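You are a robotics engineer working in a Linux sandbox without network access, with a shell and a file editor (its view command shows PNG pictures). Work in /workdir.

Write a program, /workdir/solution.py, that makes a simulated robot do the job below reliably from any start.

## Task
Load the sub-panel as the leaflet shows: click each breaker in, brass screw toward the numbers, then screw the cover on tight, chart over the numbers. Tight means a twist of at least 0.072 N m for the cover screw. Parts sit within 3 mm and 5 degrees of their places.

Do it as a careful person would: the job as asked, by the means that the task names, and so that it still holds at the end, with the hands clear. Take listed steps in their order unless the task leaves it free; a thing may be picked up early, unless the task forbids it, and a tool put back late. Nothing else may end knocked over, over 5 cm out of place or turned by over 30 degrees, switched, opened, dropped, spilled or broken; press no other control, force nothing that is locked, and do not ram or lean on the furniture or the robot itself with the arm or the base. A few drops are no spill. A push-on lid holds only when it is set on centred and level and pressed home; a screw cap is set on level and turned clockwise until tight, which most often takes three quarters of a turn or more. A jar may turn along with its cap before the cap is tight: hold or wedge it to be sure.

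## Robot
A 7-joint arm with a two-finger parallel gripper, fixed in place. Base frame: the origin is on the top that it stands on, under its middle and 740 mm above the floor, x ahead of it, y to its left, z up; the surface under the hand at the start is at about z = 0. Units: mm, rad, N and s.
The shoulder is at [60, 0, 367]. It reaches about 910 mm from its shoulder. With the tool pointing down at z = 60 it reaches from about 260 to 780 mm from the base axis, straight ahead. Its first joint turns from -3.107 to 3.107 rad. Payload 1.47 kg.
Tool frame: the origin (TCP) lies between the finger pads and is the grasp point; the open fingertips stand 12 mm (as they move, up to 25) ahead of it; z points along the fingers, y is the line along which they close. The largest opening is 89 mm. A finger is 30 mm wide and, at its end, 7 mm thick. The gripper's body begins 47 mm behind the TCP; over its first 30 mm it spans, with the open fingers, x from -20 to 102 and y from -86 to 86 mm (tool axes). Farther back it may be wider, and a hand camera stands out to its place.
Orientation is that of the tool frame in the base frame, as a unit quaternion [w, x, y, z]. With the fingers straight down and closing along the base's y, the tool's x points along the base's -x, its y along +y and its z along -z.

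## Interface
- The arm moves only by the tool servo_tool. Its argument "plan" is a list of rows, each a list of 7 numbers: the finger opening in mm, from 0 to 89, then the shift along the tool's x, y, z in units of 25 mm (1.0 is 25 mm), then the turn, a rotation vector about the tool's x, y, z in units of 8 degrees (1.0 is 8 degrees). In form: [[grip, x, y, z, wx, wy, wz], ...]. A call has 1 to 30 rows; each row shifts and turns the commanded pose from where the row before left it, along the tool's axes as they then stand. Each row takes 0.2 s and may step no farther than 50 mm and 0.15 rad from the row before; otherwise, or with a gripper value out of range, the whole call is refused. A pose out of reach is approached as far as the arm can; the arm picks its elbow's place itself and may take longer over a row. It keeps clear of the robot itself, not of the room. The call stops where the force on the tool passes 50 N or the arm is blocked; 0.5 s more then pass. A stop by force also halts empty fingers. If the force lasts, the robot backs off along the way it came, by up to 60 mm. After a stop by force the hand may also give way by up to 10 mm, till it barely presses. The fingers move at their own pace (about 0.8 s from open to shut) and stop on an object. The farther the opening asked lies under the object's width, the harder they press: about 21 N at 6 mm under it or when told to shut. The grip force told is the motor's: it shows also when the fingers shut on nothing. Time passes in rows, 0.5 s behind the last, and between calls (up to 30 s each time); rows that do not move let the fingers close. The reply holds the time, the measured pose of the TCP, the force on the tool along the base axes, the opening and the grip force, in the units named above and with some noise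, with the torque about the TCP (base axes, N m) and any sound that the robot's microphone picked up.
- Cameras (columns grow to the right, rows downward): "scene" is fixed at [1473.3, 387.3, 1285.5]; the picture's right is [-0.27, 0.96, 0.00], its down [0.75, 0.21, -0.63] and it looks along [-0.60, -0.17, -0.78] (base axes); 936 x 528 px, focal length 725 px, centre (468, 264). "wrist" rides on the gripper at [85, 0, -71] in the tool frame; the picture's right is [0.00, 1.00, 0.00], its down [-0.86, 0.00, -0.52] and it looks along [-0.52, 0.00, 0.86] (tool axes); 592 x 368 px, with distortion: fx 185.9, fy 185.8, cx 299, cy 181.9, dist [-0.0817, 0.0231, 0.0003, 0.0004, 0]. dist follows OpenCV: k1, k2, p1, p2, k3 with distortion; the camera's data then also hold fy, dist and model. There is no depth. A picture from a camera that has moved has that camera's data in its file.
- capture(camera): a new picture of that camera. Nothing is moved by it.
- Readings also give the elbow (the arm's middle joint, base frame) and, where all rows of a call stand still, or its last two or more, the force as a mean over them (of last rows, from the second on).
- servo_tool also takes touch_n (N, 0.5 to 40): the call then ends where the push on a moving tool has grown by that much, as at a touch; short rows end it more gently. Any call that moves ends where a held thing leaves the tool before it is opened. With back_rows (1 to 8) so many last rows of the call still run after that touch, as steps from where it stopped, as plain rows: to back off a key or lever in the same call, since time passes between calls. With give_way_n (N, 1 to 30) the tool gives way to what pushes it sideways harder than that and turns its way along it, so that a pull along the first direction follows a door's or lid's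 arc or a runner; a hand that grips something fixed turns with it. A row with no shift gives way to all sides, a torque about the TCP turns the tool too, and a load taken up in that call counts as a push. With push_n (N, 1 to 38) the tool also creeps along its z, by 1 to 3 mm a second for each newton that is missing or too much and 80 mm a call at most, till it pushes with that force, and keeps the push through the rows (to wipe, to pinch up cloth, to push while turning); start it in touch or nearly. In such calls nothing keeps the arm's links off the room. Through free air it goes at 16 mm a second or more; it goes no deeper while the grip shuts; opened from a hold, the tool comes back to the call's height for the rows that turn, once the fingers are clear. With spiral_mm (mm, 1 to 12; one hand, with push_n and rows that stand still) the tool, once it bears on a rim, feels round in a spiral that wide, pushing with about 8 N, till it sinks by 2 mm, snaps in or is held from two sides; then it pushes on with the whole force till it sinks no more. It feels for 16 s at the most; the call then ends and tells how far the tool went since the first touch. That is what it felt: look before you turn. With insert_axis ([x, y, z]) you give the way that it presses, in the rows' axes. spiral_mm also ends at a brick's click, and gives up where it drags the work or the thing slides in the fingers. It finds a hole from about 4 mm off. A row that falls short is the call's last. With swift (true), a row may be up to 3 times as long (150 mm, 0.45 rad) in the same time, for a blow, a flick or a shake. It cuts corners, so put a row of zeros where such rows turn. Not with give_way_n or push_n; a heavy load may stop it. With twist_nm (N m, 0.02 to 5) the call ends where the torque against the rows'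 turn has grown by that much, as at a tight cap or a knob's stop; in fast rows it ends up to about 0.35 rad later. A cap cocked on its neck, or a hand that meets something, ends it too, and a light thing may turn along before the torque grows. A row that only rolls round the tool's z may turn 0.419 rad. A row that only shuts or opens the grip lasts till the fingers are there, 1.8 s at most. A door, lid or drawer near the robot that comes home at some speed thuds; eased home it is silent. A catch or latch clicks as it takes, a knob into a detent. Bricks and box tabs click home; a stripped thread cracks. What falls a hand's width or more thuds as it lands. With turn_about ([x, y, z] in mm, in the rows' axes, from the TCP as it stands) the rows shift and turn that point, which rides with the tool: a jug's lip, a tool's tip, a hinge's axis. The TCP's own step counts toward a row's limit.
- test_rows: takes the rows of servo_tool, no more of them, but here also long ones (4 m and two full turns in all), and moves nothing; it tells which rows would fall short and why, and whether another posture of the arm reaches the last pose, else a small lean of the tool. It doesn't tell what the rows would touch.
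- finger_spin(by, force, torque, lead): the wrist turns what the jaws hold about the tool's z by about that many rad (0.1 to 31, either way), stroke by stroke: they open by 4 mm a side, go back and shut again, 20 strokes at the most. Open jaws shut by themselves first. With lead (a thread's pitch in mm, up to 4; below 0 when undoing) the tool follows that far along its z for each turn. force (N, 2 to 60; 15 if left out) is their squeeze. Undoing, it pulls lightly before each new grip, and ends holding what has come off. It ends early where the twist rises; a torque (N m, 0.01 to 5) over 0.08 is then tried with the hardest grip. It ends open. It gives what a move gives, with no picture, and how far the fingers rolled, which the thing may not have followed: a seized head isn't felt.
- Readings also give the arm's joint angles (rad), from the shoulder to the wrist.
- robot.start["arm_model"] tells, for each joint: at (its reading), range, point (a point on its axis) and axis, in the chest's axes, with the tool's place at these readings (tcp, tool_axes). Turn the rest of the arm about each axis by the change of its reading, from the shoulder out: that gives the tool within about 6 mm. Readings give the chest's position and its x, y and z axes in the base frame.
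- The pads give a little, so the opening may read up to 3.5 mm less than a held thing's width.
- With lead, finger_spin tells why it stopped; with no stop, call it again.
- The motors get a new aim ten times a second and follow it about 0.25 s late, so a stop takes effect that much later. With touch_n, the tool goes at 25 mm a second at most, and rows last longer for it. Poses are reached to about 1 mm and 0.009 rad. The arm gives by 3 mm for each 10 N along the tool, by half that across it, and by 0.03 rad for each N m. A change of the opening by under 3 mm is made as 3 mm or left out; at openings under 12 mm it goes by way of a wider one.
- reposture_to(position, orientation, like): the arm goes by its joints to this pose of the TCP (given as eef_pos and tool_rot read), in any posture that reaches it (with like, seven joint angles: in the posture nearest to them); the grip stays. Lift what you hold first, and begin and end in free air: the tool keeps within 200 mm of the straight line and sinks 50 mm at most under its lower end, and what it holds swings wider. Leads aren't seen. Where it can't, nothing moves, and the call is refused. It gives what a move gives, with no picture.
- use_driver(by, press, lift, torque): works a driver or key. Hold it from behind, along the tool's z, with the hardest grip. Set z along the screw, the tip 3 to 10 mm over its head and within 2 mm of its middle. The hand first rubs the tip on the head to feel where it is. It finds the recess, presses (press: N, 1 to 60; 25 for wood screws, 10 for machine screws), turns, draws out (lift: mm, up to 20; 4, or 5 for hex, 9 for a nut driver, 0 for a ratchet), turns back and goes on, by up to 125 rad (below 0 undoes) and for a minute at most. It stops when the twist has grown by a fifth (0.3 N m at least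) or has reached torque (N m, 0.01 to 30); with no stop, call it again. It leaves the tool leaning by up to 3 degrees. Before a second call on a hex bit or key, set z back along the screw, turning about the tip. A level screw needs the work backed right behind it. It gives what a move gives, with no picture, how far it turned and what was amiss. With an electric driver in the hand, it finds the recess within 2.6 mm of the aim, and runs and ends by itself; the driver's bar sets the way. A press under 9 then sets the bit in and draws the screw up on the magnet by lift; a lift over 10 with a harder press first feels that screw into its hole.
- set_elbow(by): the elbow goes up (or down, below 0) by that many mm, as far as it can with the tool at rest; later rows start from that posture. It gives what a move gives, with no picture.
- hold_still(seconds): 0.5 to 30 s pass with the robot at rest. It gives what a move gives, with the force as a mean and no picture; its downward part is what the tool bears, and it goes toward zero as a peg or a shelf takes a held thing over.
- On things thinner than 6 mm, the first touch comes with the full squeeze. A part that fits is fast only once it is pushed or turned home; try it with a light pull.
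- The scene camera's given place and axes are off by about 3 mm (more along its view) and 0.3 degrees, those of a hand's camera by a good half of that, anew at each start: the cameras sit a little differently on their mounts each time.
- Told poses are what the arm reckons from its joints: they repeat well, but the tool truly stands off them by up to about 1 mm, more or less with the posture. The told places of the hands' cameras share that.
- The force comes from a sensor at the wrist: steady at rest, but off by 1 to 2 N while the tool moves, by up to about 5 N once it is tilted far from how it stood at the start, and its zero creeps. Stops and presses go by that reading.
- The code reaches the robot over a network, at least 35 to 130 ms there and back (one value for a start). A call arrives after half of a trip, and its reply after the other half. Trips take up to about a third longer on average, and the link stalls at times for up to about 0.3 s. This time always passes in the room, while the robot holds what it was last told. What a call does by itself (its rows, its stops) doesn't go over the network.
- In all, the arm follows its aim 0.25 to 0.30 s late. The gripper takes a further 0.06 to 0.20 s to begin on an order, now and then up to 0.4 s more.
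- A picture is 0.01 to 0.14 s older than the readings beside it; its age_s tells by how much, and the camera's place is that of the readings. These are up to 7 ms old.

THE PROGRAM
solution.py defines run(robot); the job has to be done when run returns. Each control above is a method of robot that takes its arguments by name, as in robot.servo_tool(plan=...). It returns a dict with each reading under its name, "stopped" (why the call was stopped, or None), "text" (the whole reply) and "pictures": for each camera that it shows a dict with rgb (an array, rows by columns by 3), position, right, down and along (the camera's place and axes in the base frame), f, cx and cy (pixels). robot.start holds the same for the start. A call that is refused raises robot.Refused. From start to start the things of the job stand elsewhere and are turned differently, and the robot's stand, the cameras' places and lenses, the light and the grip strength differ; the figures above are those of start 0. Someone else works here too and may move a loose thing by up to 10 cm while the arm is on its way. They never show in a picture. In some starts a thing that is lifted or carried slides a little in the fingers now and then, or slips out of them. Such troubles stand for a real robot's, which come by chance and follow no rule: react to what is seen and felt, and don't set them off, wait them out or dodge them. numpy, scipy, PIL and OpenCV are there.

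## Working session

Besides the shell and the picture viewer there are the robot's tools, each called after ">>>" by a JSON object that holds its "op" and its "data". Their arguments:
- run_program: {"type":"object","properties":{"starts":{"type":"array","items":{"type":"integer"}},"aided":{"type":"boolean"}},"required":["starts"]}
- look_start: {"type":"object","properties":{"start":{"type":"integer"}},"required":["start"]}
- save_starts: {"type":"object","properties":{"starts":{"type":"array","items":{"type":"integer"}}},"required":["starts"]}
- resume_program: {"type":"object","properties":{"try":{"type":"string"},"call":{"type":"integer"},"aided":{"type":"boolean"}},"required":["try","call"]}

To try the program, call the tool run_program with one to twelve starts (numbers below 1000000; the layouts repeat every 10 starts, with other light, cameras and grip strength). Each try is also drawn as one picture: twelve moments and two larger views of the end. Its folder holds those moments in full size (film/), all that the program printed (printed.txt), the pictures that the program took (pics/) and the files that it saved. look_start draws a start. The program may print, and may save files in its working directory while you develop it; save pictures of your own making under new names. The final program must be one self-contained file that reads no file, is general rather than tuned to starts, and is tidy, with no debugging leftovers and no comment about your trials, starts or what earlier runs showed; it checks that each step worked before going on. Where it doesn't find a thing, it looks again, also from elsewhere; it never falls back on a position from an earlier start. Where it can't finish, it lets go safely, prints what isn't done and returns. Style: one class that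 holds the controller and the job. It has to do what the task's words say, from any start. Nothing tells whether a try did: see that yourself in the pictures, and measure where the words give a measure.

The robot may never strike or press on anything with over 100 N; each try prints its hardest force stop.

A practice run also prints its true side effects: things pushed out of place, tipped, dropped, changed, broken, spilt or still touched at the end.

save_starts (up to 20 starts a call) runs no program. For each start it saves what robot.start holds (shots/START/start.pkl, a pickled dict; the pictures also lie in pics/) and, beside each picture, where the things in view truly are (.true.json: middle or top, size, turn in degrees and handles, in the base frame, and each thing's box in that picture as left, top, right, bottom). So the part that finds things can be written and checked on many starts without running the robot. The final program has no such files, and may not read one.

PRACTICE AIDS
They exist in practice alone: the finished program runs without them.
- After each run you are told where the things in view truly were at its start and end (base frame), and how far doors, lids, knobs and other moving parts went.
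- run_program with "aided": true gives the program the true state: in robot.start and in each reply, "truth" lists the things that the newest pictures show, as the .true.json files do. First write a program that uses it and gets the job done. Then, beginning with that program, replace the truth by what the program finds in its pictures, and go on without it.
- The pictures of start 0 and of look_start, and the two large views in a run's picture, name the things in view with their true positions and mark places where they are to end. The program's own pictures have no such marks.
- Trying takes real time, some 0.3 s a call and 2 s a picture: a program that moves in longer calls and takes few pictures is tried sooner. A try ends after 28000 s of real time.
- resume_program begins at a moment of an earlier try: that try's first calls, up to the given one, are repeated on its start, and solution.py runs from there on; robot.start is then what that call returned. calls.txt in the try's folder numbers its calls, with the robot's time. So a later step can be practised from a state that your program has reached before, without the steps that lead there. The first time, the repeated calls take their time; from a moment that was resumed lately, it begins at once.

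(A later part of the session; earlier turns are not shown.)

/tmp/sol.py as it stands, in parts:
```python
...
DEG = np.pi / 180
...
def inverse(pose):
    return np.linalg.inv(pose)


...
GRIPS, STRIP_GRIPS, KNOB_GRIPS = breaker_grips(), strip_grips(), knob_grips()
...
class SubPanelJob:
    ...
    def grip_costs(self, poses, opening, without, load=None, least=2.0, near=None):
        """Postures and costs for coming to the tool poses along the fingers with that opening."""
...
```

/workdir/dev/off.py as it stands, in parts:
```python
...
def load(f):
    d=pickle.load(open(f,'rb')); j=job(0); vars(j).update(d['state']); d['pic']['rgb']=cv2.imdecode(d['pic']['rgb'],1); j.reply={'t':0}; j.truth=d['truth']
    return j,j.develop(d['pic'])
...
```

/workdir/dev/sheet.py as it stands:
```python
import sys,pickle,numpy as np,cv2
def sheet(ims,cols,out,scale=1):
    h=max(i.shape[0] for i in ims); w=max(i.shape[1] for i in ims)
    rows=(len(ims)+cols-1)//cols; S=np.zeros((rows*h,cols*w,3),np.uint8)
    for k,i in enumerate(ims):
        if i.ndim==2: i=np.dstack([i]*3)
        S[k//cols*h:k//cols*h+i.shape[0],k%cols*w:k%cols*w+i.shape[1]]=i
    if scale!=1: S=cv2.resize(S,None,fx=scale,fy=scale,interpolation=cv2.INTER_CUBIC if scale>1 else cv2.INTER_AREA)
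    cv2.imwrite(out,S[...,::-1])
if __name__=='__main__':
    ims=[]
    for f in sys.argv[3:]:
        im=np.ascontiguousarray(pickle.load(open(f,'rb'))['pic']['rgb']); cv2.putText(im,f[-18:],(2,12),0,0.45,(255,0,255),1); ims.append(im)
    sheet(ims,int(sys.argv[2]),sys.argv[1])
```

```bash
cd /workdir/src; cat h_screws.py i_driver.py z_run.py
```

```text
    # ------------------------------------------------------------------------------------ screws

    def hole(self, side):
        """The mouth of the cover's hole on that side, as near as can be over that of its lug."""
        return (carry(self.cover.pose, [0, LUG * side, 0]) + carry(self.panel.pose, [0, LUG * side, RIM + 2])) / 2

    def see_screw(self, place, radius=25):
        """Looks closely at a place; gives the screw that lies there, or None."""
        views = []
        for side, least in ((80, 0.72), (-80, 0.81)):
            views.append(self.look(place, 150, bearing(place - BASE) + side * DEG))
            score, pose = self.match(views, SCREW_PATTERN, place, radius, 0.5, masks=self.open_masks(views))[0]
            self.log("screw", score, pose[:2, 3], bearing(pose[:3, 0]) / DEG)
            if score < least:
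                return None
            place, radius = pose[:3, 3], 18
        return SimpleNamespace(pose=pose @ SCREW_REST, boxes=SCREW)

    def find_screw(self):
        """Finds a screw among the specks on the table; where there is none, looks the table over."""
        self.set_grip(89)
        for stations, height in (([], 0), (LOW_STATIONS, 220), (MORE_STATIONS + NEAR_STATIONS, 290)):
            if stations:
                views = self.overview(stations, height)
                found = self.match(views, SPECK_PATTERN, (380, 0), 480, 2, 8, 22, self.open_masks(views))
                self.log("specks", np.array([[score, *pose[:2, 3]] for score, pose in found]).ravel())
                self.specks = [pose[:3, 3] for score, pose in found if score > 0.68 and self.inland(pose[:3, 3]) > 5]
            while self.specks:
                try:
                    screw = self.see_screw(self.specks.pop(0))
                except Unreachable:
                    continue
                if screw:
                    return screw
        raise Setback("no screw is in sight")

    def free_screw(self, screw):
        """Lays a screw where it can be taken from above; gives the place."""
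        joints, costs = self.pick_costs(screw, SCREW_GRIPS)
        if not np.isfinite(costs.min()):
            raise Setback("no way to take the screw")
        grip, joints = SCREW_GRIPS[costs.argmin()], joints[costs.argmin()]
        moves = np.array(list(product(range(-200, 201, 20), range(-200, 201, 20), [0])))
        places = np.array([shift(move) @ screw.pose for move in moves])
        places[:, 2, 3] = SCREW_REST[2, 3]
        around = np.array(list(product(range(-30, 31, 6), range(-24, 25, 6), [0])))
        far = np.linalg.norm(moves, axis=1)
        bare = self.bare_table(self.look(screw.pose[:3, 3], 300), screw)(carry(places, around)).all(axis=1)
        bare &= self.distance(places[:, :3, 3]) > 60
        costs = far[bare] / 100 + sum(
            self.grip_costs(places[bare] @ hold.pose, hold.opening, [], None, 8, near)[1]
            for hold, near in ((grip, joints), (SCREW_GRIPS[0], None))) if bare.any() else far + np.inf
        if not np.isfinite(costs.min()):
            raise Setback("no place to lay the screw down")
        place = places[bare][costs.argmin()]
        self.log("free screw", grip.width, grip.pose[:3, 2], place[:3, 3])
        self.take(screw, grip, joints, feel=True)
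        self.travel(shift(25 * Z) @ place @ inverse(screw.in_hand))
        self.set_down(place)
        return place[:3, 3]

    def upright_poses(self, point, length, count=36, lean=0.0):
        """Tool poses that hold the held thing tip down on a point, turned all ways about it."""
        tip = turn(Y * np.pi / 2) @ shift(-length * X) @ inverse(self.held.in_hand)
        tip = turn(unit(np.cross(Z, tip[:3, 2])) * lean) @ tip
        return np.array([flat(point, heading) @ tip for heading in np.arange(count) * 2 * np.pi / count])

    def drop_in(self, side):
        """Feels with the held screw for the hole on that side, and lets it drop in."""
        leans = np.array([0, 6, 12]) * DEG
        poses = np.vstack([self.upright_poses(self.hole(side), 16, 72, lean) for lean in leans])
        room = np.min([self.hand_room(shift(x, y, 0) @ poses, 22) for x, y in product((-3, 3), repeat=2)], axis=0)
        costs = 12 * np.repeat(leans, 72) + 8 / np.maximum(room, 1e-3) + self.postures(poses)[1] / 2
        costs[(room < 2) | (self.hand_room(shift(-8 * Z) @ poses, 22) < 0.3)] = np.inf
        tool = poses[self.travel_best(shift(25 * Z) @ poses, costs + self.jitter(len(poses)))]
        self.log("insert", tool[:3, 2], self.joints, self.opening)
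        for offset in PROBES:
            if not self.holding():
                raise Setback("the screw has slipped")
            self.settle(shift(1.1 * offset + 3.5 * Z) @ tool, within=0.3, step=10)
            self.move(shift(-12.5 * Z) @ self.aim, step=1, touch=2)
            self.log("probe", (self.pose - tool)[:3, 3], self.opening)
            if tool[2, 3] - self.pose[2, 3] > 5.5:
                self.release(0)
                return self.move(shift(30 * Z) @ self.aim, step=10)
            self.move(shift((tool[2, 3] + 3.5 - self.aim[2, 3]) * Z) @ self.aim)
        raise Setback("the screw did not find its hole")

    def sound(self, tool, above):
        """Lowers the shut fingers from so far above a pose till they touch; gives that height."""
        self.move(shift(20 * Z) @ tool)
        self.set_grip(0)
        self.move(shift(above * Z) @ tool)
        if not self.move(shift(-6 * Z) @ tool, step=1, touch=2):
            raise Setback("the cover is not where it was")
        height = self.pose[2, 3] - tool[2, 3]
        self.move(shift(20 * Z) @ tool)
        return height

    def feel_head(self, side):
        """How far a screw's head stands over the cover at a hole, and the pose to pinch it in."""
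        poses = np.array([downward(self.hole(side) + 25 * Z, heading) for heading in np.arange(12) * 30 * DEG])
        tool = poses[self.travel_best(shift(30 * Z) @ poses, self.jitter(len(poses)))]
        level = self.sound(shift(30 * self.panel.pose[:3, 0]) @ tool, 7)
        top = self.sound(tool, 14)
        self.log("head", top - level, level)
        return top - level, shift((top - 2.5) * Z) @ tool

    def start_screw(self, side):
        """Finds a screw and stands it in the hole on that side."""
        for count in range(6):
            if (count or self.tries) and self.feel_head(side)[0] > 2.5:
                return
            screw = self.find_screw()
            self.specks.insert(0, screw.pose[:3, 3] * [1, 1, 0])
            joints, costs = self.pick_costs(screw, SCREW_GRIPS[:1])
            if np.isfinite(costs[0]):
                self.take(screw, SCREW_GRIPS[0], joints[0], feel=True)
                self.specks.pop(0)
                self.drop_in(side)
            else:
                self.specks[0] = self.free_screw(screw) * [1, 1, 0]
        raise Setback("no screw stays in the hole")

    def run_down(self, side):
        """Spins the screw in that hole down with the fingers, till its head bears on the cover."""
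        stalled = False
        for _ in range(8):
            height, tool = self.feel_head(side)
            if height < 2.5:
                raise Setback("the screw is not in its hole")
            if height < 5.2 and stalled:
                return
            self.set_grip(22)
            self.settle(tool, step=5)
            self.set_grip(0)
            self.log("grip", self.opening, self.reply["ft_force"])
            self.press(3)
            reply = self.note(self.robot.finger_spin(by=float(min((height - 3) / 0.8 * 2 * np.pi, 31)),
                                                     force=15, torque=0.055, lead=0.8))
            self.log("spin", reply.get("fingers rolled"), reply.get("strokes"), reply["stopped"], (self.pose - tool)[:3, 3])
            stalled = reply["stopped"] or height < 4.5
            self.aim, self.grip = self.pose.copy(), 22.0
            self.move(shift(20 * Z) @ self.aim)
        raise Setback("the screw does not go down")

    # ------------------------------------------------------------------------------------ driver

    def see_driver(self):
        """Looks closely at the driver."""
        self.driver.pose = before = flat(self.driver.pose[:3, 3] * [1, 1, 0], bearing(self.driver.pose[:3, 0])) @ DRIVER_REST
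        self.set_grip(89)
        view = self.look(carry(before, 50 * X), 210, bearing(before[:3, 0]), [self.driver])
        agreement = max(self.fit([view], self.driver, DRIVER_PARTS, ON_TABLE, reach=reach) for reach in (7, 3))
        eye = carry(inverse(self.driver.pose), self.eye(view))
        self.driver.pose = self.driver.pose @ shift(14 * (eye[0] - 33) / eye[2] * X)  # The bands show on the handle's top.
        self.log("driver", agreement, (inverse(before) @ self.driver.pose)[:3, 3], self.driver.pose[:3, 3])
        if agreement < 0.45:
            raise Setback("the driver is not where it was")

    def freer_pose(self):
        """The nearest pose, well away from the table's edge, in which the driver can be taken from behind."""
        start, grip = self.driver.pose, DRIVER_GRIPS[0]
        heading = bearing(start[:3, 0])
        bare = self.bare_table(self.look(carry(start, -110 * X), 380, heading + np.pi), self.driver)
        poses = np.array([flat([start[0, 3] + x, start[1, 3] + y, 0], heading + angle) @ DRIVER_REST for x, y, angle
                          in product(range(-252, 253, 12), range(-252, 253, 12), np.arange(-2, 3) * 12 * DEG)])
        around = carry(poses, list(product(range(-70, 171, 12), range(-48, 49, 12), [0]))) * [1, 1, 0]
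        poses = poses[(bare(around) | (self.distance(around, [self.driver]) < 45)).all(axis=1)]
        ends = [-46 * X, TIP * X]
        costs = np.linalg.norm(carry(poses, ends) - carry(start, ends), axis=2).sum(axis=1) / 40
        load = box_balls(DRIVER, 12.5, inverse(grip.pose)) + [0, 0, 0, 8]
        room = self.hand_room(poses @ grip.pose, grip.opening, [self.driver], load)
        some = [k for k in np.argsort(costs) if room[k] > 7][:60]
        if some:
            costs = costs[some] + self.grip_costs(poses[some] @ grip.pose, grip.opening, [self.driver], least=7)[1]
            if np.isfinite(costs.min()):
                return poses[some[costs.argmin()]]
        raise Setback("no free place for the driver")

    def shift_driver(self, goal):
        """Moves the lying driver to a pose, just over the table where the way is free."""
        joints, costs = self.pick_costs(self.driver, SHIFT_GRIPS)
        for k in np.flatnonzero(np.isfinite(costs)):
            grip = SHIFT_GRIPS[k]
            costs[k] += self.grip_costs(np.array([goal @ grip.pose]), grip.opening, [self.driver], near=joints[k])[1][0]
        if not np.isfinite(costs.min()):
            raise Setback("no way to shift the driver")
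        grip = SHIFT_GRIPS[costs.argmin()]
        self.log("shift", grip.width, grip.pose[:3, 2], (inverse(self.driver.pose) @ goal)[:3, 3])
        self.take(self.driver, grip, joints[costs.argmin()], slack=3)
        self.driver_places.append(self.driver.origin)
        start, end = shift(10 * Z) @ self.pose, shift(10 * Z) @ goal @ inverse(self.driver.in_hand)
        if angle_between(start, end) < 0.5 and self.hand_room(
                np.linspace(start, end, 12), self.opening, load=self.load).min() > 1:
            self.move(start, end, step=8, swing=0.05)
        else:
            self.travel(shift(15 * Z) @ end)
        self.set_down(goal, 10)

    def take_driver(self):
        """Takes the driver from behind, after making room for the hand where that is needed."""
        for _ in range(3):
            self.see_driver()
            joints, costs = self.pick_costs(self.driver, DRIVER_GRIPS)
            if np.isfinite(costs.min()):
                self.take(self.driver, DRIVER_GRIPS[costs.argmin()], joints[costs.argmin()], slack=3)
                self.driver_places.append(self.driver.origin)
                self.log("took", self.opening, self.driver.grip.pose[:3, 2])
                return
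            self.shift_driver(self.freer_pose())
        raise Setback("no way to take the driver")

    def over_screw(self, side):
        """Stands the held driver over a screw; gives the pose with its tip on the cover, and how far it can turn."""
        poses = self.upright_poses(self.hole(side), TIP)
        first, costs = self.postures(shift(30 * Z) @ poses)
        joints, free, spans = first, np.isfinite(costs), np.zeros(len(poses))
        for k in range(17):
            after, reached = self.solve(np.roll(poses, k, axis=0), joints)
            free &= reached & (np.abs(after - joints).max(axis=1) < 0.5) & (self.arm_room(after) > 5)
            joints, spans = after, np.where(free, k * 10 * DEG, spans)
            costs += free * self.strain(after) / 8
        best = np.argmin(costs - 8 * spans + self.jitter(len(poses)))
        if spans[best] < 100 * DEG:
            raise Unreachable("the driver cannot be turned there")
        self.travel(shift(30 * Z) @ poses[best], first[best])
        return poses[best], spans[best]

    def tip(self):
        return carry(self.pose @ self.driver.in_hand, TIP * X)

    def feel(self, tool, above):
        """Lowers the driver from above a tool pose till it touches; gives how far off the pose that is."""
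        self.move(shift((tool[2, 3] + above - self.aim[2, 3]) * Z) @ self.aim, shift(above * Z) @ tool, step=10)
        if not (self.move(shift(-above * Z) @ tool, step=0.9, touch=2) and self.holding()):
            raise Setback("the driver's tip is not where it should be")
        return (self.pose - tool)[:3, 3]

    def wind(self, angle, zero):
        """Turns the driver clockwise about its tip while pressing it; gives the twist on it.

        zero is what the force reads in free air; it shows in the torque by the sensor's lever.
        """
        axis, rows = self.driver.in_hand[:3, 0], int(abs(angle) / (2.5 * DEG)) + 1
        reply = self.note(self.robot.servo_tool(
            plan=[[self.grip, 0, 0, 0, *(axis * angle / rows / (8 * DEG)).tolist()]] * rows, push_n=9.0,
            insert_axis=axis.tolist(), turn_about=carry(self.driver.in_hand, TIP * X).tolist()))
        self.aim = self.pose.copy()
        if not self.holding():
            raise Setback("the driver has slipped out")
        aside = np.cross(self.tip() - self.pose[:3, 3], reply["ft_force"] - zero) + np.cross(self.pose[:3, :3] @ SENSOR, zero)
        return reply["torque"][2] - aside[2] / 1000

    def turn_tight(self, span, zero):
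        """Turns the screw under the driver by that angle at most; tells whether it came tight."""
        slack, twists, turned = np.mean([self.wind(0, zero) for _ in range(3)]), [0.0], 0.0
        while turned < span and min(twists[-2:]) < TIGHT:
            step = (4 if twists[-1] > 0.09 else 8) * DEG
            twists.append(self.wind(step, zero) - slack)
            turned += step
        self.log("twists", turned / DEG, slack, zero, twists, self.tip(), self.reply.get("heard"))
        for _ in range(8 * int(twists[-1] > 0.06)):
            if self.wind(-3 * DEG, zero) - slack < 0.06:
                break
        self.press(1, self.driver.in_hand[:3, 0])
        self.move(shift(25 * Z) @ self.pose, step=4)
        return min(twists[-2:]) >= TIGHT

    def find_recess(self, side, tool):
        """Feels with the driver for the recess of the screw on that side, and leaves the tip in it.

        Each touch tells cover, head or recess by its height; that narrows down where the screw is.
        """
        level = self.feel(shift(-25 * side * self.panel.pose[:3, 1]) @ tool, 14)[2]
        tool = shift(level * Z) @ tool
        grid = np.array(list(product(np.arange(-16, 16.1, 0.25), np.arange(-7, 7.1, 0.25))))
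        odds = np.exp(-(grid ** 2).sum(axis=1) / 5) + 0.03 * np.exp(-((grid / [9, 3]) ** 2).sum(axis=1))
        places = grid @ [unit(np.cross(tool[:3, 1], Z)), tool[:3, 1] * [1, 1, 0]]
        for count in range(45):
            touch = places[odds.argmax()] + self.feel(shift(places[odds.argmax()]) @ tool, 8)
            apart = np.linalg.norm((places - touch)[:, :2], axis=1)
            cover, head = ramp(apart, 5, 6.8), ramp(apart, 0.5, 1.7) * (1 - ramp(apart, 4.8, 6))
            odds *= 0.03 + (cover if touch[2] < 0.8 else head if touch[2] > 3.3 else 0.4 * (1 - cover - head))
            odds /= odds.sum()
            if 0.8 <= touch[2] <= 3.3 and odds[apart < 2].sum() > 0.3:
                self.log("recess", count, level, touch)
                error = (self.hole(side) - self.tip()) * [1, 1, 0] - level * Z
                return self.keep(inverse(self.pose) @ shift(error) @ self.pose @ self.driver.in_hand)
        raise Setback("the driver did not find the screw's recess")

    def tighten(self, side):
        """Turns the screw on that side tight with the driver."""
        if not self.held:
            self.take_driver()
        for _ in range(6):
            tool, span = self.over_screw(side)
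            zero = self.rest(1.5)
            self.find_recess(side, tool)
            if self.turn_tight(span, zero):
                return
        raise Setback("the screw does not come tight")

    def return_driver(self):
        """Lays the driver back where it was found."""
        if self.held:
            self.put_back()
        ends = [-46 * X, TIP * X]
        for _ in range(4):
            self.see_driver()
            if np.abs(carry(self.driver.pose, ends) - carry(self.driver_places[0], ends)).max() < 20:
                return
            self.shift_driver(self.driver_places[0])
        raise Setback("the driver is not back in its place")

    # ----------------------------------------------------------------------------------- the job

    def log(self, *items):
        print(f"{self.reply['t']:.0f}", *(np.round(item, 2) if isinstance(item, (float, list, np.ndarray))
                                          else item for item in items))

    def make_room(self):
        """Shifts the hand, step by step, to where it and the arm have room."""
        ways = unit([way for way in product((-1, 0, 1), (-1, 0, 1), (0, 1)) if any(way)])
        for _ in range(10):
            poses = np.array([self.aim] + [shift(12 * way) @ self.aim for way in ways])
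            joints, reached = self.solve(poses, np.tile(self.joints, (len(poses), 1)))
            room = np.minimum(self.hand_room(poses, self.grip), self.arm_room(joints)) - 100 * ~reached
            if room[0] > 25 or not room.argmax() or self.move(poses[room.argmax()], touch=8):
                return

    def recover(self):
        """After a setback: takes back or lowers what the hand still holds, and draws the hand clear."""
        self.aim = self.pose.copy()
        self.rest()
        if self.holding() and self.tries % 3 < 2:
            with suppress(Setback):
                self.put_back()
        if self.held and self.opening > 2:
            self.move(shift(-self.pose[2, 3] * Z) @ self.aim, step=4, touch=4)
            self.release(0)
        if self.held:
            self.held.pose = self.pose @ self.held.in_hand
        self.held, self.load = None, np.zeros((0, 4))
        if self.pose[2, 3] < 130 and self.hand_room(self.pose, self.grip) < 25:
            self.draw_back(touch=8)
        self.make_room()

    def attempt(self, step, *arguments):
        """Carries a step out; where it fails, looks at things afresh and tries again."""
        self.shunned = []
        for self.tries in range(8):
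            try:
                if self.tries:
                    self.recover()
                    if step != self.survey:
                        self.look_again()
                return step(*arguments)
            except (Setback, self.robot.Refused) as setback:
                trouble = setback
                self.log("SETBACK", setback)
        raise Setback(trouble)

    def withdraw(self):
        """Lets go of whatever is held and takes the hand up, clear of everything."""
        self.tries = 0
        for step in (self.recover, lambda: self.overview(NEAR_STATIONS[1:2])):
            try:
                step()
            except (Setback, self.robot.Refused) as setback:
                print(f"While withdrawing the hand: {setback}.")

    def work(self):
        """Does the job step by step, and tells what is left undone if a step cannot be done."""
        sides = {"upper": 1, "lower": -1}
        steps = [("find the things", self.survey)]
        steps += [(f"click breaker {number} in", self.load_slot, number) for number in range(1, len(ORDER) + 1)]
        steps += [("lay the cover on", self.cover_panel), ("make sure of the breakers", self.press_home)]
        steps += [(f"{verb} the {name} screw", step, side) for (verb, step), (name, side) in product(
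            (("start", self.start_screw), ("run down", self.run_down), ("tighten", self.tighten)), sides.items())]
        steps += [("put the driver back", self.return_driver), ("make sure of the breakers", self.press_home)]
        for count, (_, *step) in enumerate(steps):
            if count < self.checkpoint(count): continue
            try:
                self.attempt(*step)
            except Setback as setback:
                print(f"Stopped, as {setback}. Not done: {'; '.join(name for name, *_ in steps[count:])}.")
                break
        else:
            print("The sub-panel is loaded and its cover is screwed on tight.")
        self.withdraw()


def run(robot):
    SubPanelJob(robot).work()
```

```bash
cd /workdir/dev; cat wrap.py build.py rep.sh; ls ../runs | tail -14
```

```text
# ---- development wrapper ----
import pickle, base64, time, traceback
class Counter:
    def __init__(s, robot, start, n):
        s._r, s.start, s.n, s.Refused, s.caps, s.truth = robot, start, n, robot.Refused, 0, None
    def __getattr__(s, name):
        f = getattr(s._r, name)
        def call(**k):
            r = f(**k)
            s.n += 1
            print(s.n, name, {a: (b if a != 'plan' else (len(b), np.round(np.sum(b, 0)[1:4] * 25, 1).tolist(), b[-1][0])) for a, b in k.items() if a not in ('like', 'orientation', 'position')},
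                  *[f"{a}={r[a]}" for a in ('t', 'eef_pos', 'ft_force', 'torque', 'opening', 'heard', 'stopped') if r.get(a) is not None], 'q', np.round(r.get('joint angles', [0]), 2), *(['like', np.round(k['like'], 2), 'to', np.round(k['position'])] if 'like' in k else []), file=CALLS, flush=True)
            if name == 'capture':
                s.caps += 1; s.truth = r.get('truth'); s.pic = r['pictures']
            return r
        return call
class Dev(SubPanelJob):
    def state(s): return {k: v for k, v in vars(s).items() if k not in ('robot', 'reply')}
    def checkpoint(s, count=None):
        if count is not None:
            if count < getattr(s, 'stage', s.filled + 1 if s.panel else 0): return 99
            s.stage = count
        pickle.dump((s.robot.n, s.state()), open(f'ck_{s.robot.n}.pkl', 'wb')); s.log('CHECKPOINT', s.robot.n, 'stage', count); return 0
    def snap(s):
        v = super().snap(); pic = dict(s.robot.pic['wrist']); pic['rgb'] = cv2.imencode('.png', np.asarray(pic['rgb']))[1]
        pickle.dump({'pic': pic, 'state': s.state(), 'truth': s.robot.truth}, open(f'v{s.robot.n:04d}.pkl', 'wb')); return v
    def log(s, *items):
        print(f"{s.robot.n} t{s.reply['t']:.0f}", *(np.round(i, 2) if isinstance(i, (float, list, np.ndarray)) else i for i in items), file=LOG, flush=True)
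def run(robot):
    global LOG, CALLS
    CALLS = open('trace.txt', 'w')
    LOG = open('log.txt', 'w'); np.set_printoptions(suppress=True, linewidth=200)
    n, state = pickle.loads(base64.b64decode(STATE)) if STATE else (0, None)
    start = robot.start
    if state:
        start = {**MODEL, **start}
        if 'eef_pos' not in start: start.update(robot.hold_still(seconds=0.5)); n += 1
    j = Dev(Counter(robot, start, n))
    if state: vars(j).update(state); j.note(start)
    if j.cover: j.cover.boxes = COVER
    t0 = time.time()
    try:
        globals().get('experiment', Dev.work)(j)
    except Exception:
        print(traceback.format_exc()[-200:]); j.log(traceback.format_exc())
    j.log('END', time.time() - t0, time.process_time())
    print('filled', j.filled, 'calls', j.robot.n)
import glob,sys,base64
def source():
    s=open('/workdir/src/a_head.py').read(); i=s.index('\n\ndef unit')
    s=s[:i]+open('/workdir/src/a1_looks.py').read()+s[i:]
    for f in sorted(glob.glob('/workdir/src/*.py')):
        if not f.endswith(('a_head.py','a1_looks.py')):
            t=open(f).read(); s+=('\n' if f.endswith('b_motion.py') else '')+t
    return s
if __name__=='__main__':
    ck=[a for a in sys.argv[1:] if a.endswith('.pkl')]; extra=[a for a in sys.argv[1:] if a.endswith('.py')]
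    st=base64.b64encode(open(ck[0],'rb').read()).decode() if ck else ''
    open('/workdir/solution.py','w').write(source()+open('/workdir/dev/wrap.py').read()+open('/workdir/dev/model.py').read()+f'STATE={st!r}\n'+''.join(open(f).read() for f in extra))
#!/bin/bash
for d in /workdir/runs/$1_start*; do echo "== $d $(grep END $d/log.txt) snaps $(grep -c 'push.*snap' $d/log.txt) highcarry $(grep -c 'carry False' $d/log.txt)"; grep "SETBACK\|stray\|spiral\|push.*None\|Error\|set lying\|breakers " $d/log.txt | cut -c1-${2:-120} | head -${3:-14}; done
042_start78
043_start78
044_start72
045_start76
046_start80
046_start81
046_start82
046_start83
046_start84
046_start85
046_start86
046_start87
046_start88
046_start89
```

```bash
cd /workdir/runs/046_start87; cat printed.txt | tail -20; grep -n "SETBACK\|stray\|CHECKPOINT\|breakers \| set \|met\|width" log.txt | cut -c1-150 | head -150
```

```text
The sub-panel is loaded and its cover is screwed on tight.
filled 10 calls 1902
1:0 t0 CHECKPOINT 0 stage 0
11:42 t77 CHECKPOINT 42 stage 1
15:46 t95 set upright 60.0 42 [ 399.11 -268.09]
28:87 t167 CHECKPOINT 87 stage 2
32:97 t183 SETBACK the arm was stopped: stopped in row 10: the held thing left the tool; the commanded pose is now the measured one
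35:123 t213 stray head yellow 0.9999986 [ 289. -270.   43.]
36:136 t241 stray yellow [5787.67 5771.78 5766.65 5755.94 5743.92 5729.69 5728.7  5718.59]
37:136 t241 stray head yellow 0.9785867 [511. -87.  71.]
38:148 t271 stray yellow [4375.87 4362.23 4360.41 4352.67 4346.81 4344.43 4344.05 4340.03]
39:148 t271 breakers 9 of 9
41:151 t284 set upright 30.0 42 [ 393.61 -297.69]
46:169 t308 set upright 50.0 42 [345.34 -83.94]
52:188 t341 set upright 40.0 42 [ 445.48 -124.98]
57:205 t364 set upright 30.0 42 [ 385.61 -124.77]
62:222 t387 set upright 20.0 42 [ 406.22 -105.08]
67:239 t410 set upright 30.0 42 [ 386.5  -103.71]
72:257 t433 set upright 20.0 42 [ 406.98 -103.99]
77:275 t455 set upright 20.0 42 [ 426.94 -142.78]
84:292 t476 set upright 30.0 42 [ 427.13 -141.52]
89:310 t499 set upright 30.0 42 [ 447.68 -142.43]
94:328 t522 set upright 20.0 42 [ 468.19 -162.15]
101:346 t544 set upright 40.0 42 [ 448.63 -160.34]
105:362 t565 SETBACK the breaker would not stand where it can be taken
108:382 t591 stray head yellow 0.9677493 [511. -87.  71.]
109:394 t619 stray yellow [2830.69 2821.75 2818.34 2811.69 2807.55 2757.14 2753.42 2717.56]
110:394 t619 breakers 9 of 9
114:397 t632 set upright 30.0 42 [ 430.5  -140.67]
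120:415 t655 set upright 20.0 42 [ 390.56 -101.13]
125:432 t677 set upright 30.0 42 [ 390.42 -119.98]
130:450 t700 set upright 30.0 42 [ 412.72 -100.55]
135:467 t722 set upright 30.0 42 [ 432.88 -141.5 ]
140:484 t744 set upright 20.0 42 [ 392.76 -101.44]
145:501 t766 set upright 30.0 42 [ 412.72 -119.96]
150:519 t789 set upright 20.0 42 [ 412.8  -100.08]
155:537 t812 set upright 20.0 42 [ 432.47 -138.54]
162:554 t833 set upright 20.0 42 [ 432.4  -137.38]
168:571 t855 set upright 20.0 42 [392.92 -75.93]
173:588 t878 set upright 20.0 42 [ 412.42 -114.82]
174:594 t891 SETBACK the arm was stopped: stopped in row 2: the held thing left the tool; the commanded pose is now the measured one
177:619 t919 stray head yellow 0.97767836 [511. -87.  71.]
178:631 t945 stray yellow [1812.07 1811.28 1811.08 1803.22 1803.21 1799.02 1798.11 1781.28]
179:631 t945 breakers 9 of 9
181:634 t958 set upright 30.0 42 [ 404.61 -117.25]
186:651 t981 set upright 30.0 42 [ 425.61 -137.07]
192:669 t1007 set upright 20.0 42 [ 405.68 -117.52]
197:687 t1032 set upright 40.0 42 [ 426.2  -139.43]
204:705 t1056 set upright 40.0 42 [ 447.5  -140.28]
210:723 t1078 set upright 30.0 42 [ 407.89 -100.36]
215:740 t1100 set upright 40.0 42 [ 428.27 -139.59]
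221:757 t1122 set upright 30.0 42 [ 408.11 -100.09]
226:774 t1144 set upright 0.0 42 [ 428.53 -120.34]
231:792 t1166 set upright 40.0 42 [ 449.53 -158.68]
233:799 t1177 SETBACK the arm was stopped: stopped in row 3: the held thing left the tool; the commanded pose is now the measured one
236:820 t1204 stray head yellow 0.9749754 [511. -87.  71.]
237:832 t1230 stray yellow [2641.05 2640.81 2636.78 2635.82 2634.91 2632.81 2627.98 2608.54]
238:832 t1230 breakers 9 of 9
239:835 t1242 set upright 0.0 42 [406.44 -82.56]
244:859 t1282 SETBACK the arm was stopped: stopped in row 2: the held thing left the tool; the commanded pose is now the measured one
247:883 t1310 breakers 9 of 9
256:904 t1355 CHECKPOINT 904 stage 3
263:929 t1391 CHECKPOINT 929 stage 4
272:950 t1424 CHECKPOINT 950 stage 5
274:953 t1428 set upright 50.0 42 [402.24 -81.69]
284:991 t1497 CHECKPOINT 991 stage 6
286:995 t1503 set upright 50.0 42 [ 345.62 -321.47]
296:1035 t1579 CHECKPOINT 1035 stage 7
298:1039 t1585 set upright 60.0 42 [435.12 180.  ]
309:1081 t1661 CHECKPOINT 1081 stage 8
311:1085 t1668 set upright 40.0 42 [ 386.82 -301.59]
313:1097 t1687 SETBACK the arm was stopped: the held thing left the tool; the commanded pose is now the measured one
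316:1119 t1714 breakers 3 of 3
318:1122 t1726 set upright 60.0 42 [ 444.55 -252.75]
328:1168 t1796 CHECKPOINT 1168 stage 9
330:1172 t1802 set upright 35.0 75 [382.45 122.49]
340:1226 t1886 CHECKPOINT 1226 stage 10
342:1230 t1891 set upright 60.0 42 [ 378.49 -299.45]
352:1273 t1961 CHECKPOINT 1273 stage 11
380:1384 t2152 CHECKPOINT 1384 stage 12
381:1384 t2152 CHECKPOINT 1384 stage 13
398:1496 t2301 CHECKPOINT 1496 stage 14
413:1580 t2425 CHECKPOINT 1580 stage 15
424:1650 t2638 CHECKPOINT 1650 stage 16
435:1719 t2869 CHECKPOINT 1719 stage 17
446:1785 t2975 CHECKPOINT 1785 stage 18
450:1820 t3032 CHECKPOINT 1820 stage 19
456:1848 t3074 SETBACK the arm was stopped: stopped in row 5: the held thing left the tool; the commanded pose is now the measured one
459:1871 t3100 breakers 0 of 0
465:1898 t3141 CHECKPOINT 1898 stage 20
```

```bash
cd /workdir/runs/046_start87; grep -n "stopped=" trace.txt | grep -v "as much as was asked" | cut -c1-420
```

```text
97:97 servo_tool {'plan': (10, [124.9, -129.2, -90.4], 0.0)} t=183.2 eef_pos=[535.5, -33.7, 184.8] ft_force=[-0.4, 0.9, -0.3] torque=[-0.13, -0.08, 0.0] opening=0.0 stopped=stopped in row 10: the held thing left the tool; the commanded pose is now the measured one q [-0.14  0.23  0.07  2.2  -0.04  0.71 -0.79]
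594:594 servo_tool {'plan': (2, [-6.8, 0.0, -18.8], 0.0)} t=891.4 eef_pos=[392.0, -86.3, 95.1] ft_force=[0.8, 0.6, -0.5] torque=[-0.05, 0.05, 0.03] opening=9.2 stopped=stopped in row 2: the held thing left the tool; the commanded pose is now the measured one q [-0.39  0.22  0.01  2.56  0.61  0.58  0.64]
799:799 servo_tool {'plan': (3, [-27.4, 20.3, -30.0], 0.0)} t=1177.0 eef_pos=[449.8, -174.9, 101.1] ft_force=[1.9, 0.7, -0.6] torque=[-0.03, 0.2, 0.16] opening=14.7 stopped=stopped in row 3: the held thing left the tool; the commanded pose is now the measured one q [-0.69  0.59  0.02  2.    0.58  1.12 -2.66]
859:859 servo_tool {'plan': (2, [0.0, 0.0, -20.0], 0.0)} t=1281.8 eef_pos=[397.8, -293.3, 92.1] ft_force=[0.2, 0.8, -0.7] torque=[-0.12, 0.05, -0.04] opening=14.0 stopped=stopped in row 2: the held thing left the tool; the commanded pose is now the measured one q [-0.71  0.39 -0.01  2.33 -0.    0.43  1.39]
926:926 servo_tool {'plan': (8, [0.0, 0.0, 0.0], 0.0), 'push_n': 28.0, 'insert_axis': [0.0, 0.0, 1.0]} t=1386.2 eef_pos=[556.8, -10.5, 87.8] ft_force=[-2.1, -1.3, 0.9] torque=[0.15, 0.02, -0.04] opening=42.1 heard=snap stopped=stopped in row 4: the force on the tool passed its limit at 50 N (the readings are from after the stop); the commanded pose is now the measured one q [-0.06  0.51  0.04  2.14 -0.05  0.5  -0.73]
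1097:1097 reposture_to {} t=1687.2 eef_pos=[284.7, -272.4, 85.1] ft_force=[0.0, 1.4, 1.0] torque=[-0.15, -0.03, -0.01] opening=0.0 stopped=the held thing left the tool; the commanded pose is now the measured one q [-0.36  0.32 -0.16  2.64  1.5  -0.16  0.38] like [-0.44  0.26 -0.22  2.66  1.41 -0.02  0.47] to [ 279. -283.   89.]
1621:1621 finger_spin {'by': 25.132741228718366, 'force': 15, 'torque': 0.055, 'lead': 0.8} t=2535.6 eef_pos=[539.0, 99.7, 98.9] ft_force=[-0.8, 0.6, 0.0] torque=[-0.11, -0.11, -0.01] opening=0.0 stopped=the grip shut on nothing q [ 0.25  0.46 -0.04  2.17  0.03  0.51  2.28]
1638:1638 finger_spin {'by': 25.132741228718366, 'force': 15, 'torque': 0.055, 'lead': 0.8} t=2621.6 eef_pos=[539.8, 97.3, 93.9] ft_force=[-0.8, 0.9, 0.4] torque=[-0.13, -0.14, -0.01] opening=14.5 stopped=the twist at the wrist rose to the torque asked for q [ 0.5   0.5  -0.3   2.14  0.3   0.54  1.83]
1707:1707 finger_spin {'by': 7.068583470576968, 'force': 15, 'torque': 0.055, 'lead': 0.8} t=2851.8 eef_pos=[663.1, -38.7, 94.0] ft_force=[-0.8, 0.9, -0.6] torque=[-0.15, -0.15, -0.02] opening=14.7 stopped=the twist at the wrist rose to the torque asked for q [ 0.02  0.77 -0.1   1.64  0.11  0.74  2.7 ]
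1848:1848 servo_tool {'plan': (10, [230.5, 30.0, -10.5], 0.0)} t=3074.0 eef_pos=[539.8, -236.5, 53.2] ft_force=[0.2, 1.3, -0.8] torque=[-0.19, 0.03, 0.01] opening=0.0 stopped=stopped in row 5: the held thing left the tool; the commanded pose is now the measured one q [-0.54  0.78  0.04  1.72  0.15  0.84 -1.1 ]
```

```bash
cd /workdir/runs/046_start87; sed -n 28,75p log.txt | cut -c1-170; ls v01*.pkl; cat ../../dev/sh.py
```

```text
87 t167 CHECKPOINT 87 stage 2
90 t172 inspect blue lying 0.8 0.47 [-1.27 -0.35  0.  ]
90 t172 inspect yellow upright 0.99 1.91 [-1.07 -0.12  0.  ]
96 t181 carry True 20.0 19 2.0 0.56 187.49
97 t183 SETBACK the arm was stopped: stopped in row 10: the held thing left the tool; the commanded pose is now the measured one
123 t213 again 0.87 [1.38 0.24 0.  ]
123 t213 again 0.78 [0.12 0.1  0.3 ]
123 t213 stray head yellow 0.9999986 [ 289. -270.   43.]
136 t241 stray yellow [5787.67 5771.78 5766.65 5755.94 5743.92 5729.69 5728.7  5718.59]
136 t241 stray head yellow 0.9785867 [511. -87.  71.]
148 t271 stray yellow [4375.87 4362.23 4360.41 4352.67 4346.81 4344.43 4344.05 4340.03]
148 t271 breakers 9 of 9
151 t284 inspect blue lying 0.9 0.36 [-1.08 -1.23  0.  ]
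151 t284 set upright 30.0 42 [ 393.61 -297.69]
157 t294 carry True 40.0 10 0.0 0.76 119.44
160 t297 held 0.94 [1.1  0.35 0.46] [ 0.19 -1.35  0.02]
163 t301 down 1.33
169 t308 inspect blue lying 0.88 0.42 [-1.75 -1.23  0.  ]
169 t308 set upright 50.0 42 [345.34 -83.94]
176 t320 carry True 20.0 64 0.0 0.65 103.91
180 t328 held 0.87 [-1.07  0.01  0.18] [ 0.09  0.17 -0.01]
183 t333 down 1.46
188 t341 inspect blue upright 0.97 1.89 [ 0.14 -1.03  0.  ]
188 t341 inspect blue lying 0.95 0.57 [-1.26 -0.11  0.  ]
188 t341 set upright 40.0 42 [ 445.48 -124.98]
194 t351 carry True 20.0 11 0.0 0.77 101.3
197 t354 held 1.0 [0.31 0.01 0.12] [ 0.01 -0.02 -0.  ]
200 t359 down 0.03
205 t364 inspect blue upright 0.97 1.91 [0.13 0.2  0.  ]
205 t364 set upright 30.0 42 [ 385.61 -124.77]
211 t374 carry True 20.0 7 0.0 0.63 103.27
214 t376 held 0.75 [ 0.61  0.11 -0.16] [ 0.07 -0.36 -0.03]
217 t381 down -0.37
222 t387 inspect blue upright 0.96 1.94 [ 0.6 -0.3  0. ]
222 t387 set upright 20.0 42 [ 406.22 -105.08]
228 t396 carry True 20.0 9 0.0 0.46 101.47
231 t400 held 1.0 [ 0.38 -0.33 -0.54] [-0.16 -0.87  0.04]
234 t404 down -0.17
239 t410 inspect blue upright 0.94 1.92 [ 0.29  1.36 -0.  ]
239 t410 set upright 30.0 42 [ 386.5  -103.71]
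245 t419 carry True 20.0 4 2.0 0.81 104.72
249 t422 held 0.8 [ 0.56  0.05 -0.06] [ 0.03 -0.05 -0.02]
252 t427 down -0.24
257 t433 inspect blue upright 0.96 1.95 [ 0.48 -0.28 -0.  ]
257 t433 set upright 20.0 42 [ 406.98 -103.99]
263 t442 carry True 20.0 4 2.0 0.6 104.07
267 t445 held 1.0 [ 1.08 -0.27 -0.36] [-0.13 -1.   -0.02]
270 t450 down -0.07
v0108.pkl
v0111.pkl
v0114.pkl
v0117.pkl
v0120.pkl
v0123.pkl
v0127.pkl
v0130.pkl
v0133.pkl
v0136.pkl
v0139.pkl
v0142.pkl
v0145.pkl
v0148.pkl
v0151.pkl
v0160.pkl
v0169.pkl
v0180.pkl
v0188.pkl
v0197.pkl
from off import *
import sys
fs=sys.argv[2:]; ims=[]
for f in fs:
    d=pickle.load(open(f,'rb')); im=np.ascontiguousarray(cv2.imdecode(d['pic']['rgb'],1)); cv2.putText(im,f[-9:-4],(2,12),0,0.45,(255,0,255),1); ims.append(im)
sheet(ims,int(sys.argv[1]),'/workdir/v/a.png',scale=min(2,1700/592/int(sys.argv[1])))
```

```bash
cd /workdir/dev; R=../runs/046_start87; ./py sh.py 2 $R/v0139.pkl $R/v0142.pkl $R/v0145.pkl $R/v0148.pkl; cat off.py | head -60
```

```text
import sys,pickle,glob,time,os
sys.path.insert(0,'/workdir/dev')
from build import source
open('/tmp/sol.py','w').write(source()); sys.path.insert(0,'/tmp')
from sol import *
from sheet import sheet
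np.set_printoptions(precision=2,suppress=True,linewidth=200)
def job(s):
    st=pickle.load(open(f'/workdir/shots/{s%20}/start.pkl','rb'))
    return SubPanelJob(SimpleNamespace(start=st))
def view(j,f):
    d=pickle.load(open(f,'rb')); j.pose=d['pose']; j.opening=d['opening']; j.joints=d['q']; return j.develop(d['pic'])
def views(j,s,pat): return [view(j,f) for f in sorted(glob.glob(f'/workdir/runs/018_start{s}/{pat}.pkl'))]
def truth(s,n): return [t for t in pickle.load(open(f'/workdir/runs/018_start{s}/truth.pkl','rb')) if n in t['name']]
def yaw(p): return bearing(p[:3,0])/DEG
def wrap(a): return (a+180)%360-180
def show(v,sc=1):
    im=(np.clip(v.rgb*0.8,0,1)**0.8*255).astype(np.uint8)
    return cv2.resize(im,None,fx=sc,fy=sc,interpolation=cv2.INTER_CUBIC)
def draw(j,v,th,parts,sc=2,im=None):
    im=show(v,sc) if im is None else im
    l,f,n,w=j.edges(v,th.pose,parts,j.obstacles([th])+[(th.pose,th.boxes)],2.5)
    p=j.project(v,carry(th.pose,l))
    for a,b,c in zip(p,f,w):
        ok=np.linalg.norm(a-b)<1 and c>.5
        cv2.circle(im,tuple(np.int32((a+.5)*sc*8-4)),8,(0,255,0) if ok else (255,0,255),-1,shift=3)
    return im
def load(f):
    d=pickle.load(open(f,'rb')); j=job(0); vars(j).update(d['state']); d['pic']['rgb']=cv2.imdecode(d['pic']['rgb'],1); j.reply={'t':0}; j.truth=d['truth']
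    return j,j.develop(d['pic'])
def state(f):
    j=job(0); vars(j).update(pickle.load(open(f,'rb'))[1]); j.reply={'t':0}; return j
```

View /workdir/v/a.png

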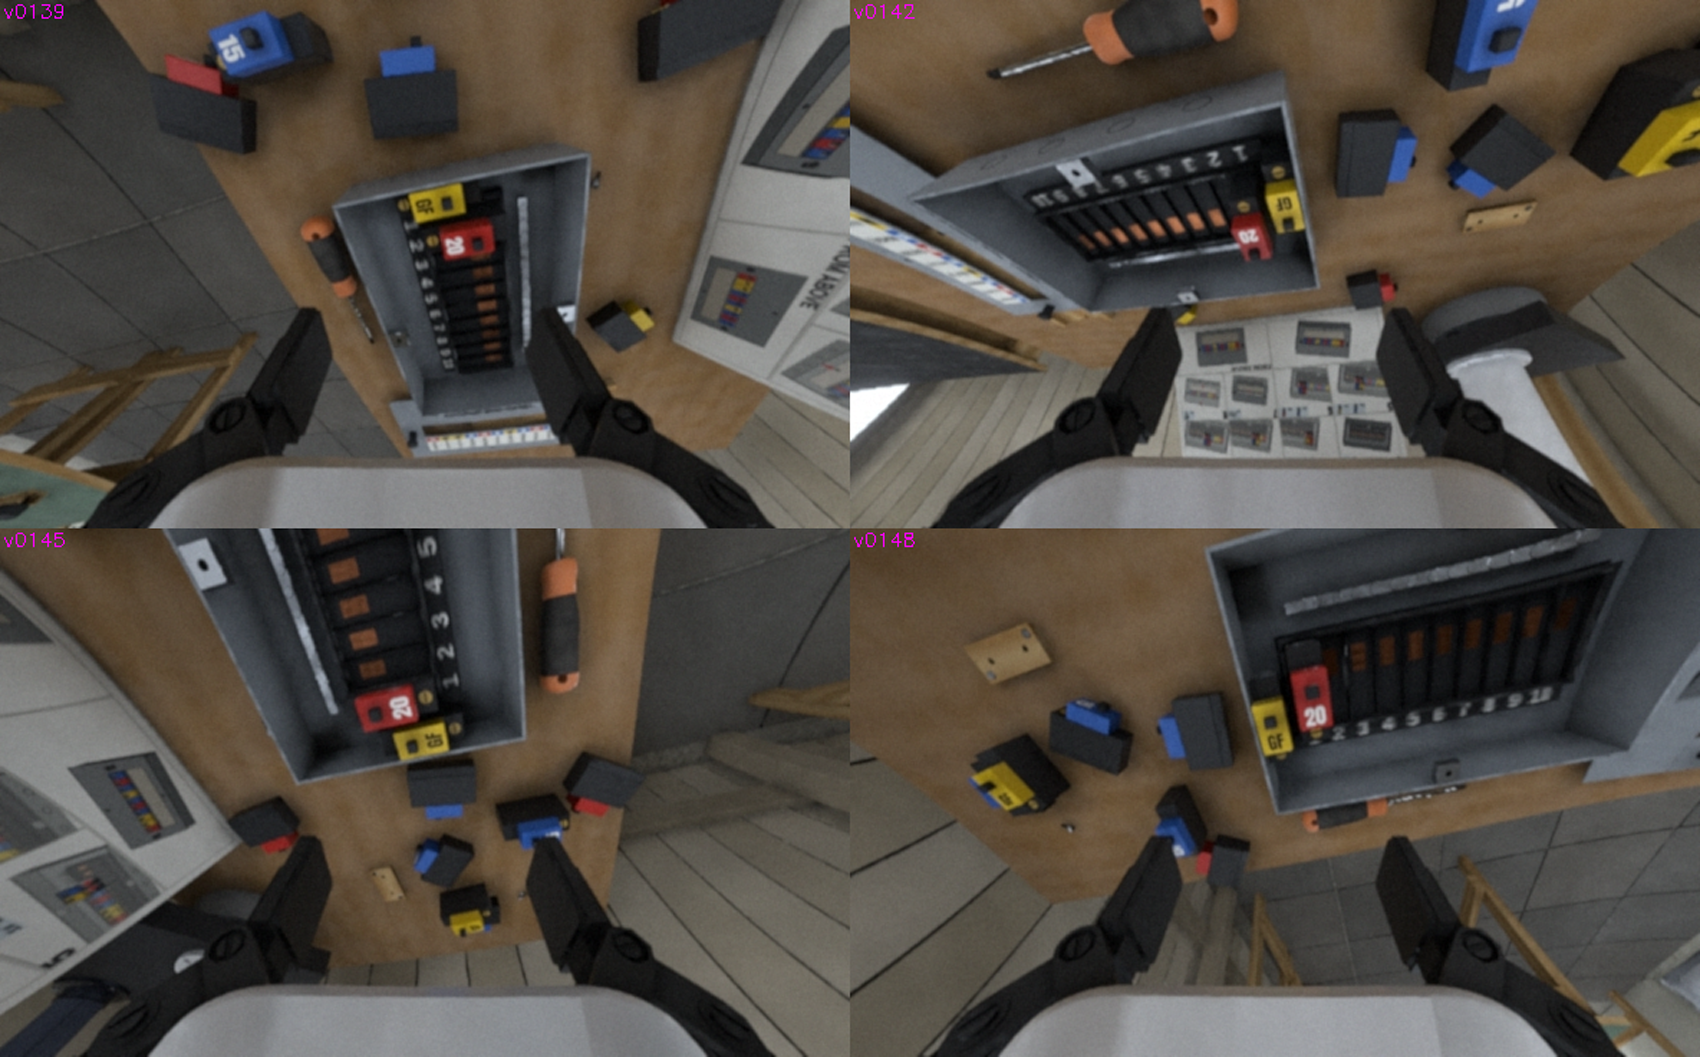

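```bash
cd /workdir/dev; cat > /tmp/e.py <<'E'
from off import *
for f in ['v0188','v0415','v0651']:
    j,v=load(f'/workdir/runs/046_start87/{f}.pkl')
    for b in j.breakers:
        if b.rest=='askew':
            P=inverse(j.panel.pose)@b.pose
            print(f,b.colour,P[:3,3],Rotation.from_matrix(P[:3,:3]).as_rotvec()/DEG)
            for least in (2,1,0,-1,-1.8):
                out=[]
                for k,g in enumerate(GRIPS):
                    c=j.grip_costs((b.pose@g.pose)[None],g.opening,[b],least=least)[1][0]
                    if np.isfinite(c): out.append((k,round(c,1)))
                print(least,out)
    print([ (t['name'],t.get('middle')) for t in j.truth if 'breaker' in t['name']][:10] if j.truth else None)
E
./py /tmp/e.py; cd ../runs/046_start89;  grep -n "SETBACK\|stray\|breakers \| set \|met\|width" log.txt | cut -c1-150 | head -50
```

```text
v0188 yellow [-143.01  -23.84    9.53] [-4.78 -4.06  1.34]
2 []
1 [(0, np.float64(3.3)), (1, np.float64(2.8))]
0 [(0, np.float64(3.3)), (1, np.float64(2.8))]
-1 [(0, np.float64(3.3)), (1, np.float64(2.8))]
-1.8 [(0, np.float64(3.3)), (1, np.float64(2.8))]
[('twenty amp breaker', None), ('ground fault breaker', None), ('ground fault breaker', None), ('fifteen amp breaker', None), ('twenty amp breaker', None), ('fifteen amp breaker', None), ('ground fault breaker', None), ('fifteen amp breaker', None), ('twenty amp breaker', None), ('fifteen amp breaker', None)]
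v0415 yellow [-145.68  -21.3     7.37] [-2.73 -0.9  -0.58]
2 []
1 []
0 [(0, np.float64(4.4)), (1, np.float64(3.9))]
-1 [(0, np.float64(4.4)), (1, np.float64(3.9))]
-1.8 [(0, np.float64(4.4)), (1, np.float64(3.9))]
[('twenty amp breaker', None), ('ground fault breaker', None), ('ground fault breaker', None), ('fifteen amp breaker', None), ('twenty amp breaker', None), ('fifteen amp breaker', None), ('ground fault breaker', None), ('fifteen amp breaker', None), ('twenty amp breaker', None), ('fifteen amp breaker', None)]
v0651 yellow [-145.6   -17.83    8.63] [-0.39 -0.54  0.33]
2 []
1 []
0 [(0, np.float64(4.4)), (1, np.float64(3.9)), (14, np.float64(4.7)), (15, np.float64(4.2))]
-1 [(0, np.float64(4.4)), (1, np.float64(3.9)), (14, np.float64(4.7)), (15, np.float64(4.2))]
-1.8 [(0, np.float64(4.4)), (1, np.float64(3.9)), (10, np.float64(14.3)), (11, np.float64(13.8)), (14, np.float64(4.7)), (15, np.float64(4.2)), (18, np.float64(11.3)), (19, np.float64(11.1))]
[('twenty amp breaker', None), ('ground fault breaker', None), ('ground fault breaker', None), ('fifteen amp breaker', None), ('twenty amp breaker', None), ('fifteen amp breaker', None), ('ground fault breaker', None), ('fifteen amp breaker', None), ('twenty amp breaker', None), ('fifteen amp breaker', None)]
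13:36 t66 set upright 50.0 42 [ 295.61 -283.36]
25:74 t131 set upright 60.0 42 [ 398.22 -167.99]
29:88 t156 SETBACK something lies in the way
34:117 t197 breakers 9 of 9
36:120 t211 set upright 50.0 42 [ 398.77 -162.96]
50:160 t287 set lying 90.0 46.5 [ 130.07 -266.3 ]
55:177 t318 set upright 50.0 42 [ 265.58 -315.47]
67:220 t394 set upright 60.0 42 [ 242.37 -302.82]
69:231 t412 SETBACK the arm was stopped: stopped in row 6: the held thing left the tool; the commanded pose is now the measured one
72:253 t439 breakers 7 of 7
74:257 t454 set upright 60.0 42 [ 272.74 -286.12]
87:308 t536 set upright 60.0 42 [ 269.5  -260.22]
99:356 t606 set on end 90.0 46.5 [325.42 197.9 ]
104:376 t644 set upright 55.0 25 [520.41 383.51]
116:416 t717 set lying 90.0 46.5 [277.99 131.07]
121:434 t741 set upright 60.0 42 [513.95 338.33]
133:479 t813 set lying 110.0 75 [332.84 242.49]
138:496 t836 set upright 60.0 42 [429.25 254.46]
140:504 t859 SETBACK the arm was stopped: stopped in row 29: the held thing left the tool; the commanded pose is now the measured one
143:526 t886 stray head blue 0.7683205 [340. 264.  29.]
144:539 t912 stray blue [9303.68 9300.42 9300.35 9294.46 9289.34 9284.4  9282.73 9282.16]
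145:539 t912 breakers 3 of 3
146:542 t926 set upright 60.0 42 [397.61 221.84]
147:547 t937 met [ 0.06 -0.03 -0.43]
148:547 t937 SETBACK the fingers met something
151:572 t967 stray head blue 0.74705064 [340. 264.  29.]
152:585 t992 stray blue [8998.67 8997.72 8987.78 8985.36 8984.89 8983.23 8973.24 8961.15]
153:585 t992 breakers 3 of 3
154:588 t1008 set upright 55.0 75 [477.35 282.76]
155:594 t1020 met [-0.32  0.13 -1.06]
156:594 t1020 SETBACK the fingers met something
159:618 t1048 stray head blue 0.7261717 [340. 264.  29.]
160:630 t1070 stray blue [6423.98 6423.11 6417.66 6397.51 6393.76 6377.98 6362.04 6356.79]
161:630 t1070 breakers 3 of 3
162:633 t1084 set upright 35.0 75 [396.96 182.88]
163:638 t1096 met [ 0.92 -0.44 -1.71]
164:638 t1096 SETBACK the fingers met something
167:662 t1125 stray head blue 0.75331604 [340. 264.  29.]
168:675 t1150 stray blue [9752.3  9747.53 9734.93 9733.92 9719.53 9717.22 9708.17 9701.77]
169:675 t1150 breakers 3 of 3
170:678 t1164 set upright 50.0 42 [457.68 282.91]
171:682 t1173 met [-0.03 -0.27 -4.57]
172:682 t1173 SETBACK the fingers met something
175:705 t1202 stray head blue 0.7305219 [331. 264.  15.]
176:718 t1224 stray blue [7287.59 7282.62 7281.23 7267.28 7243.25 7235.21 7233.88 7231.28]
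177:718 t1224 breakers 3 of 3
178:721 t1240 set lying 120.0 42 [484.64 319.45]
183:742 t1271 set upright 50.0 42 [397.94 224.64]
196:787 t1344 set upright 60.0 42 [ 338.88 -164.2 ]
197:795 t1358 met [-0.27  0.41 -1.99]
```

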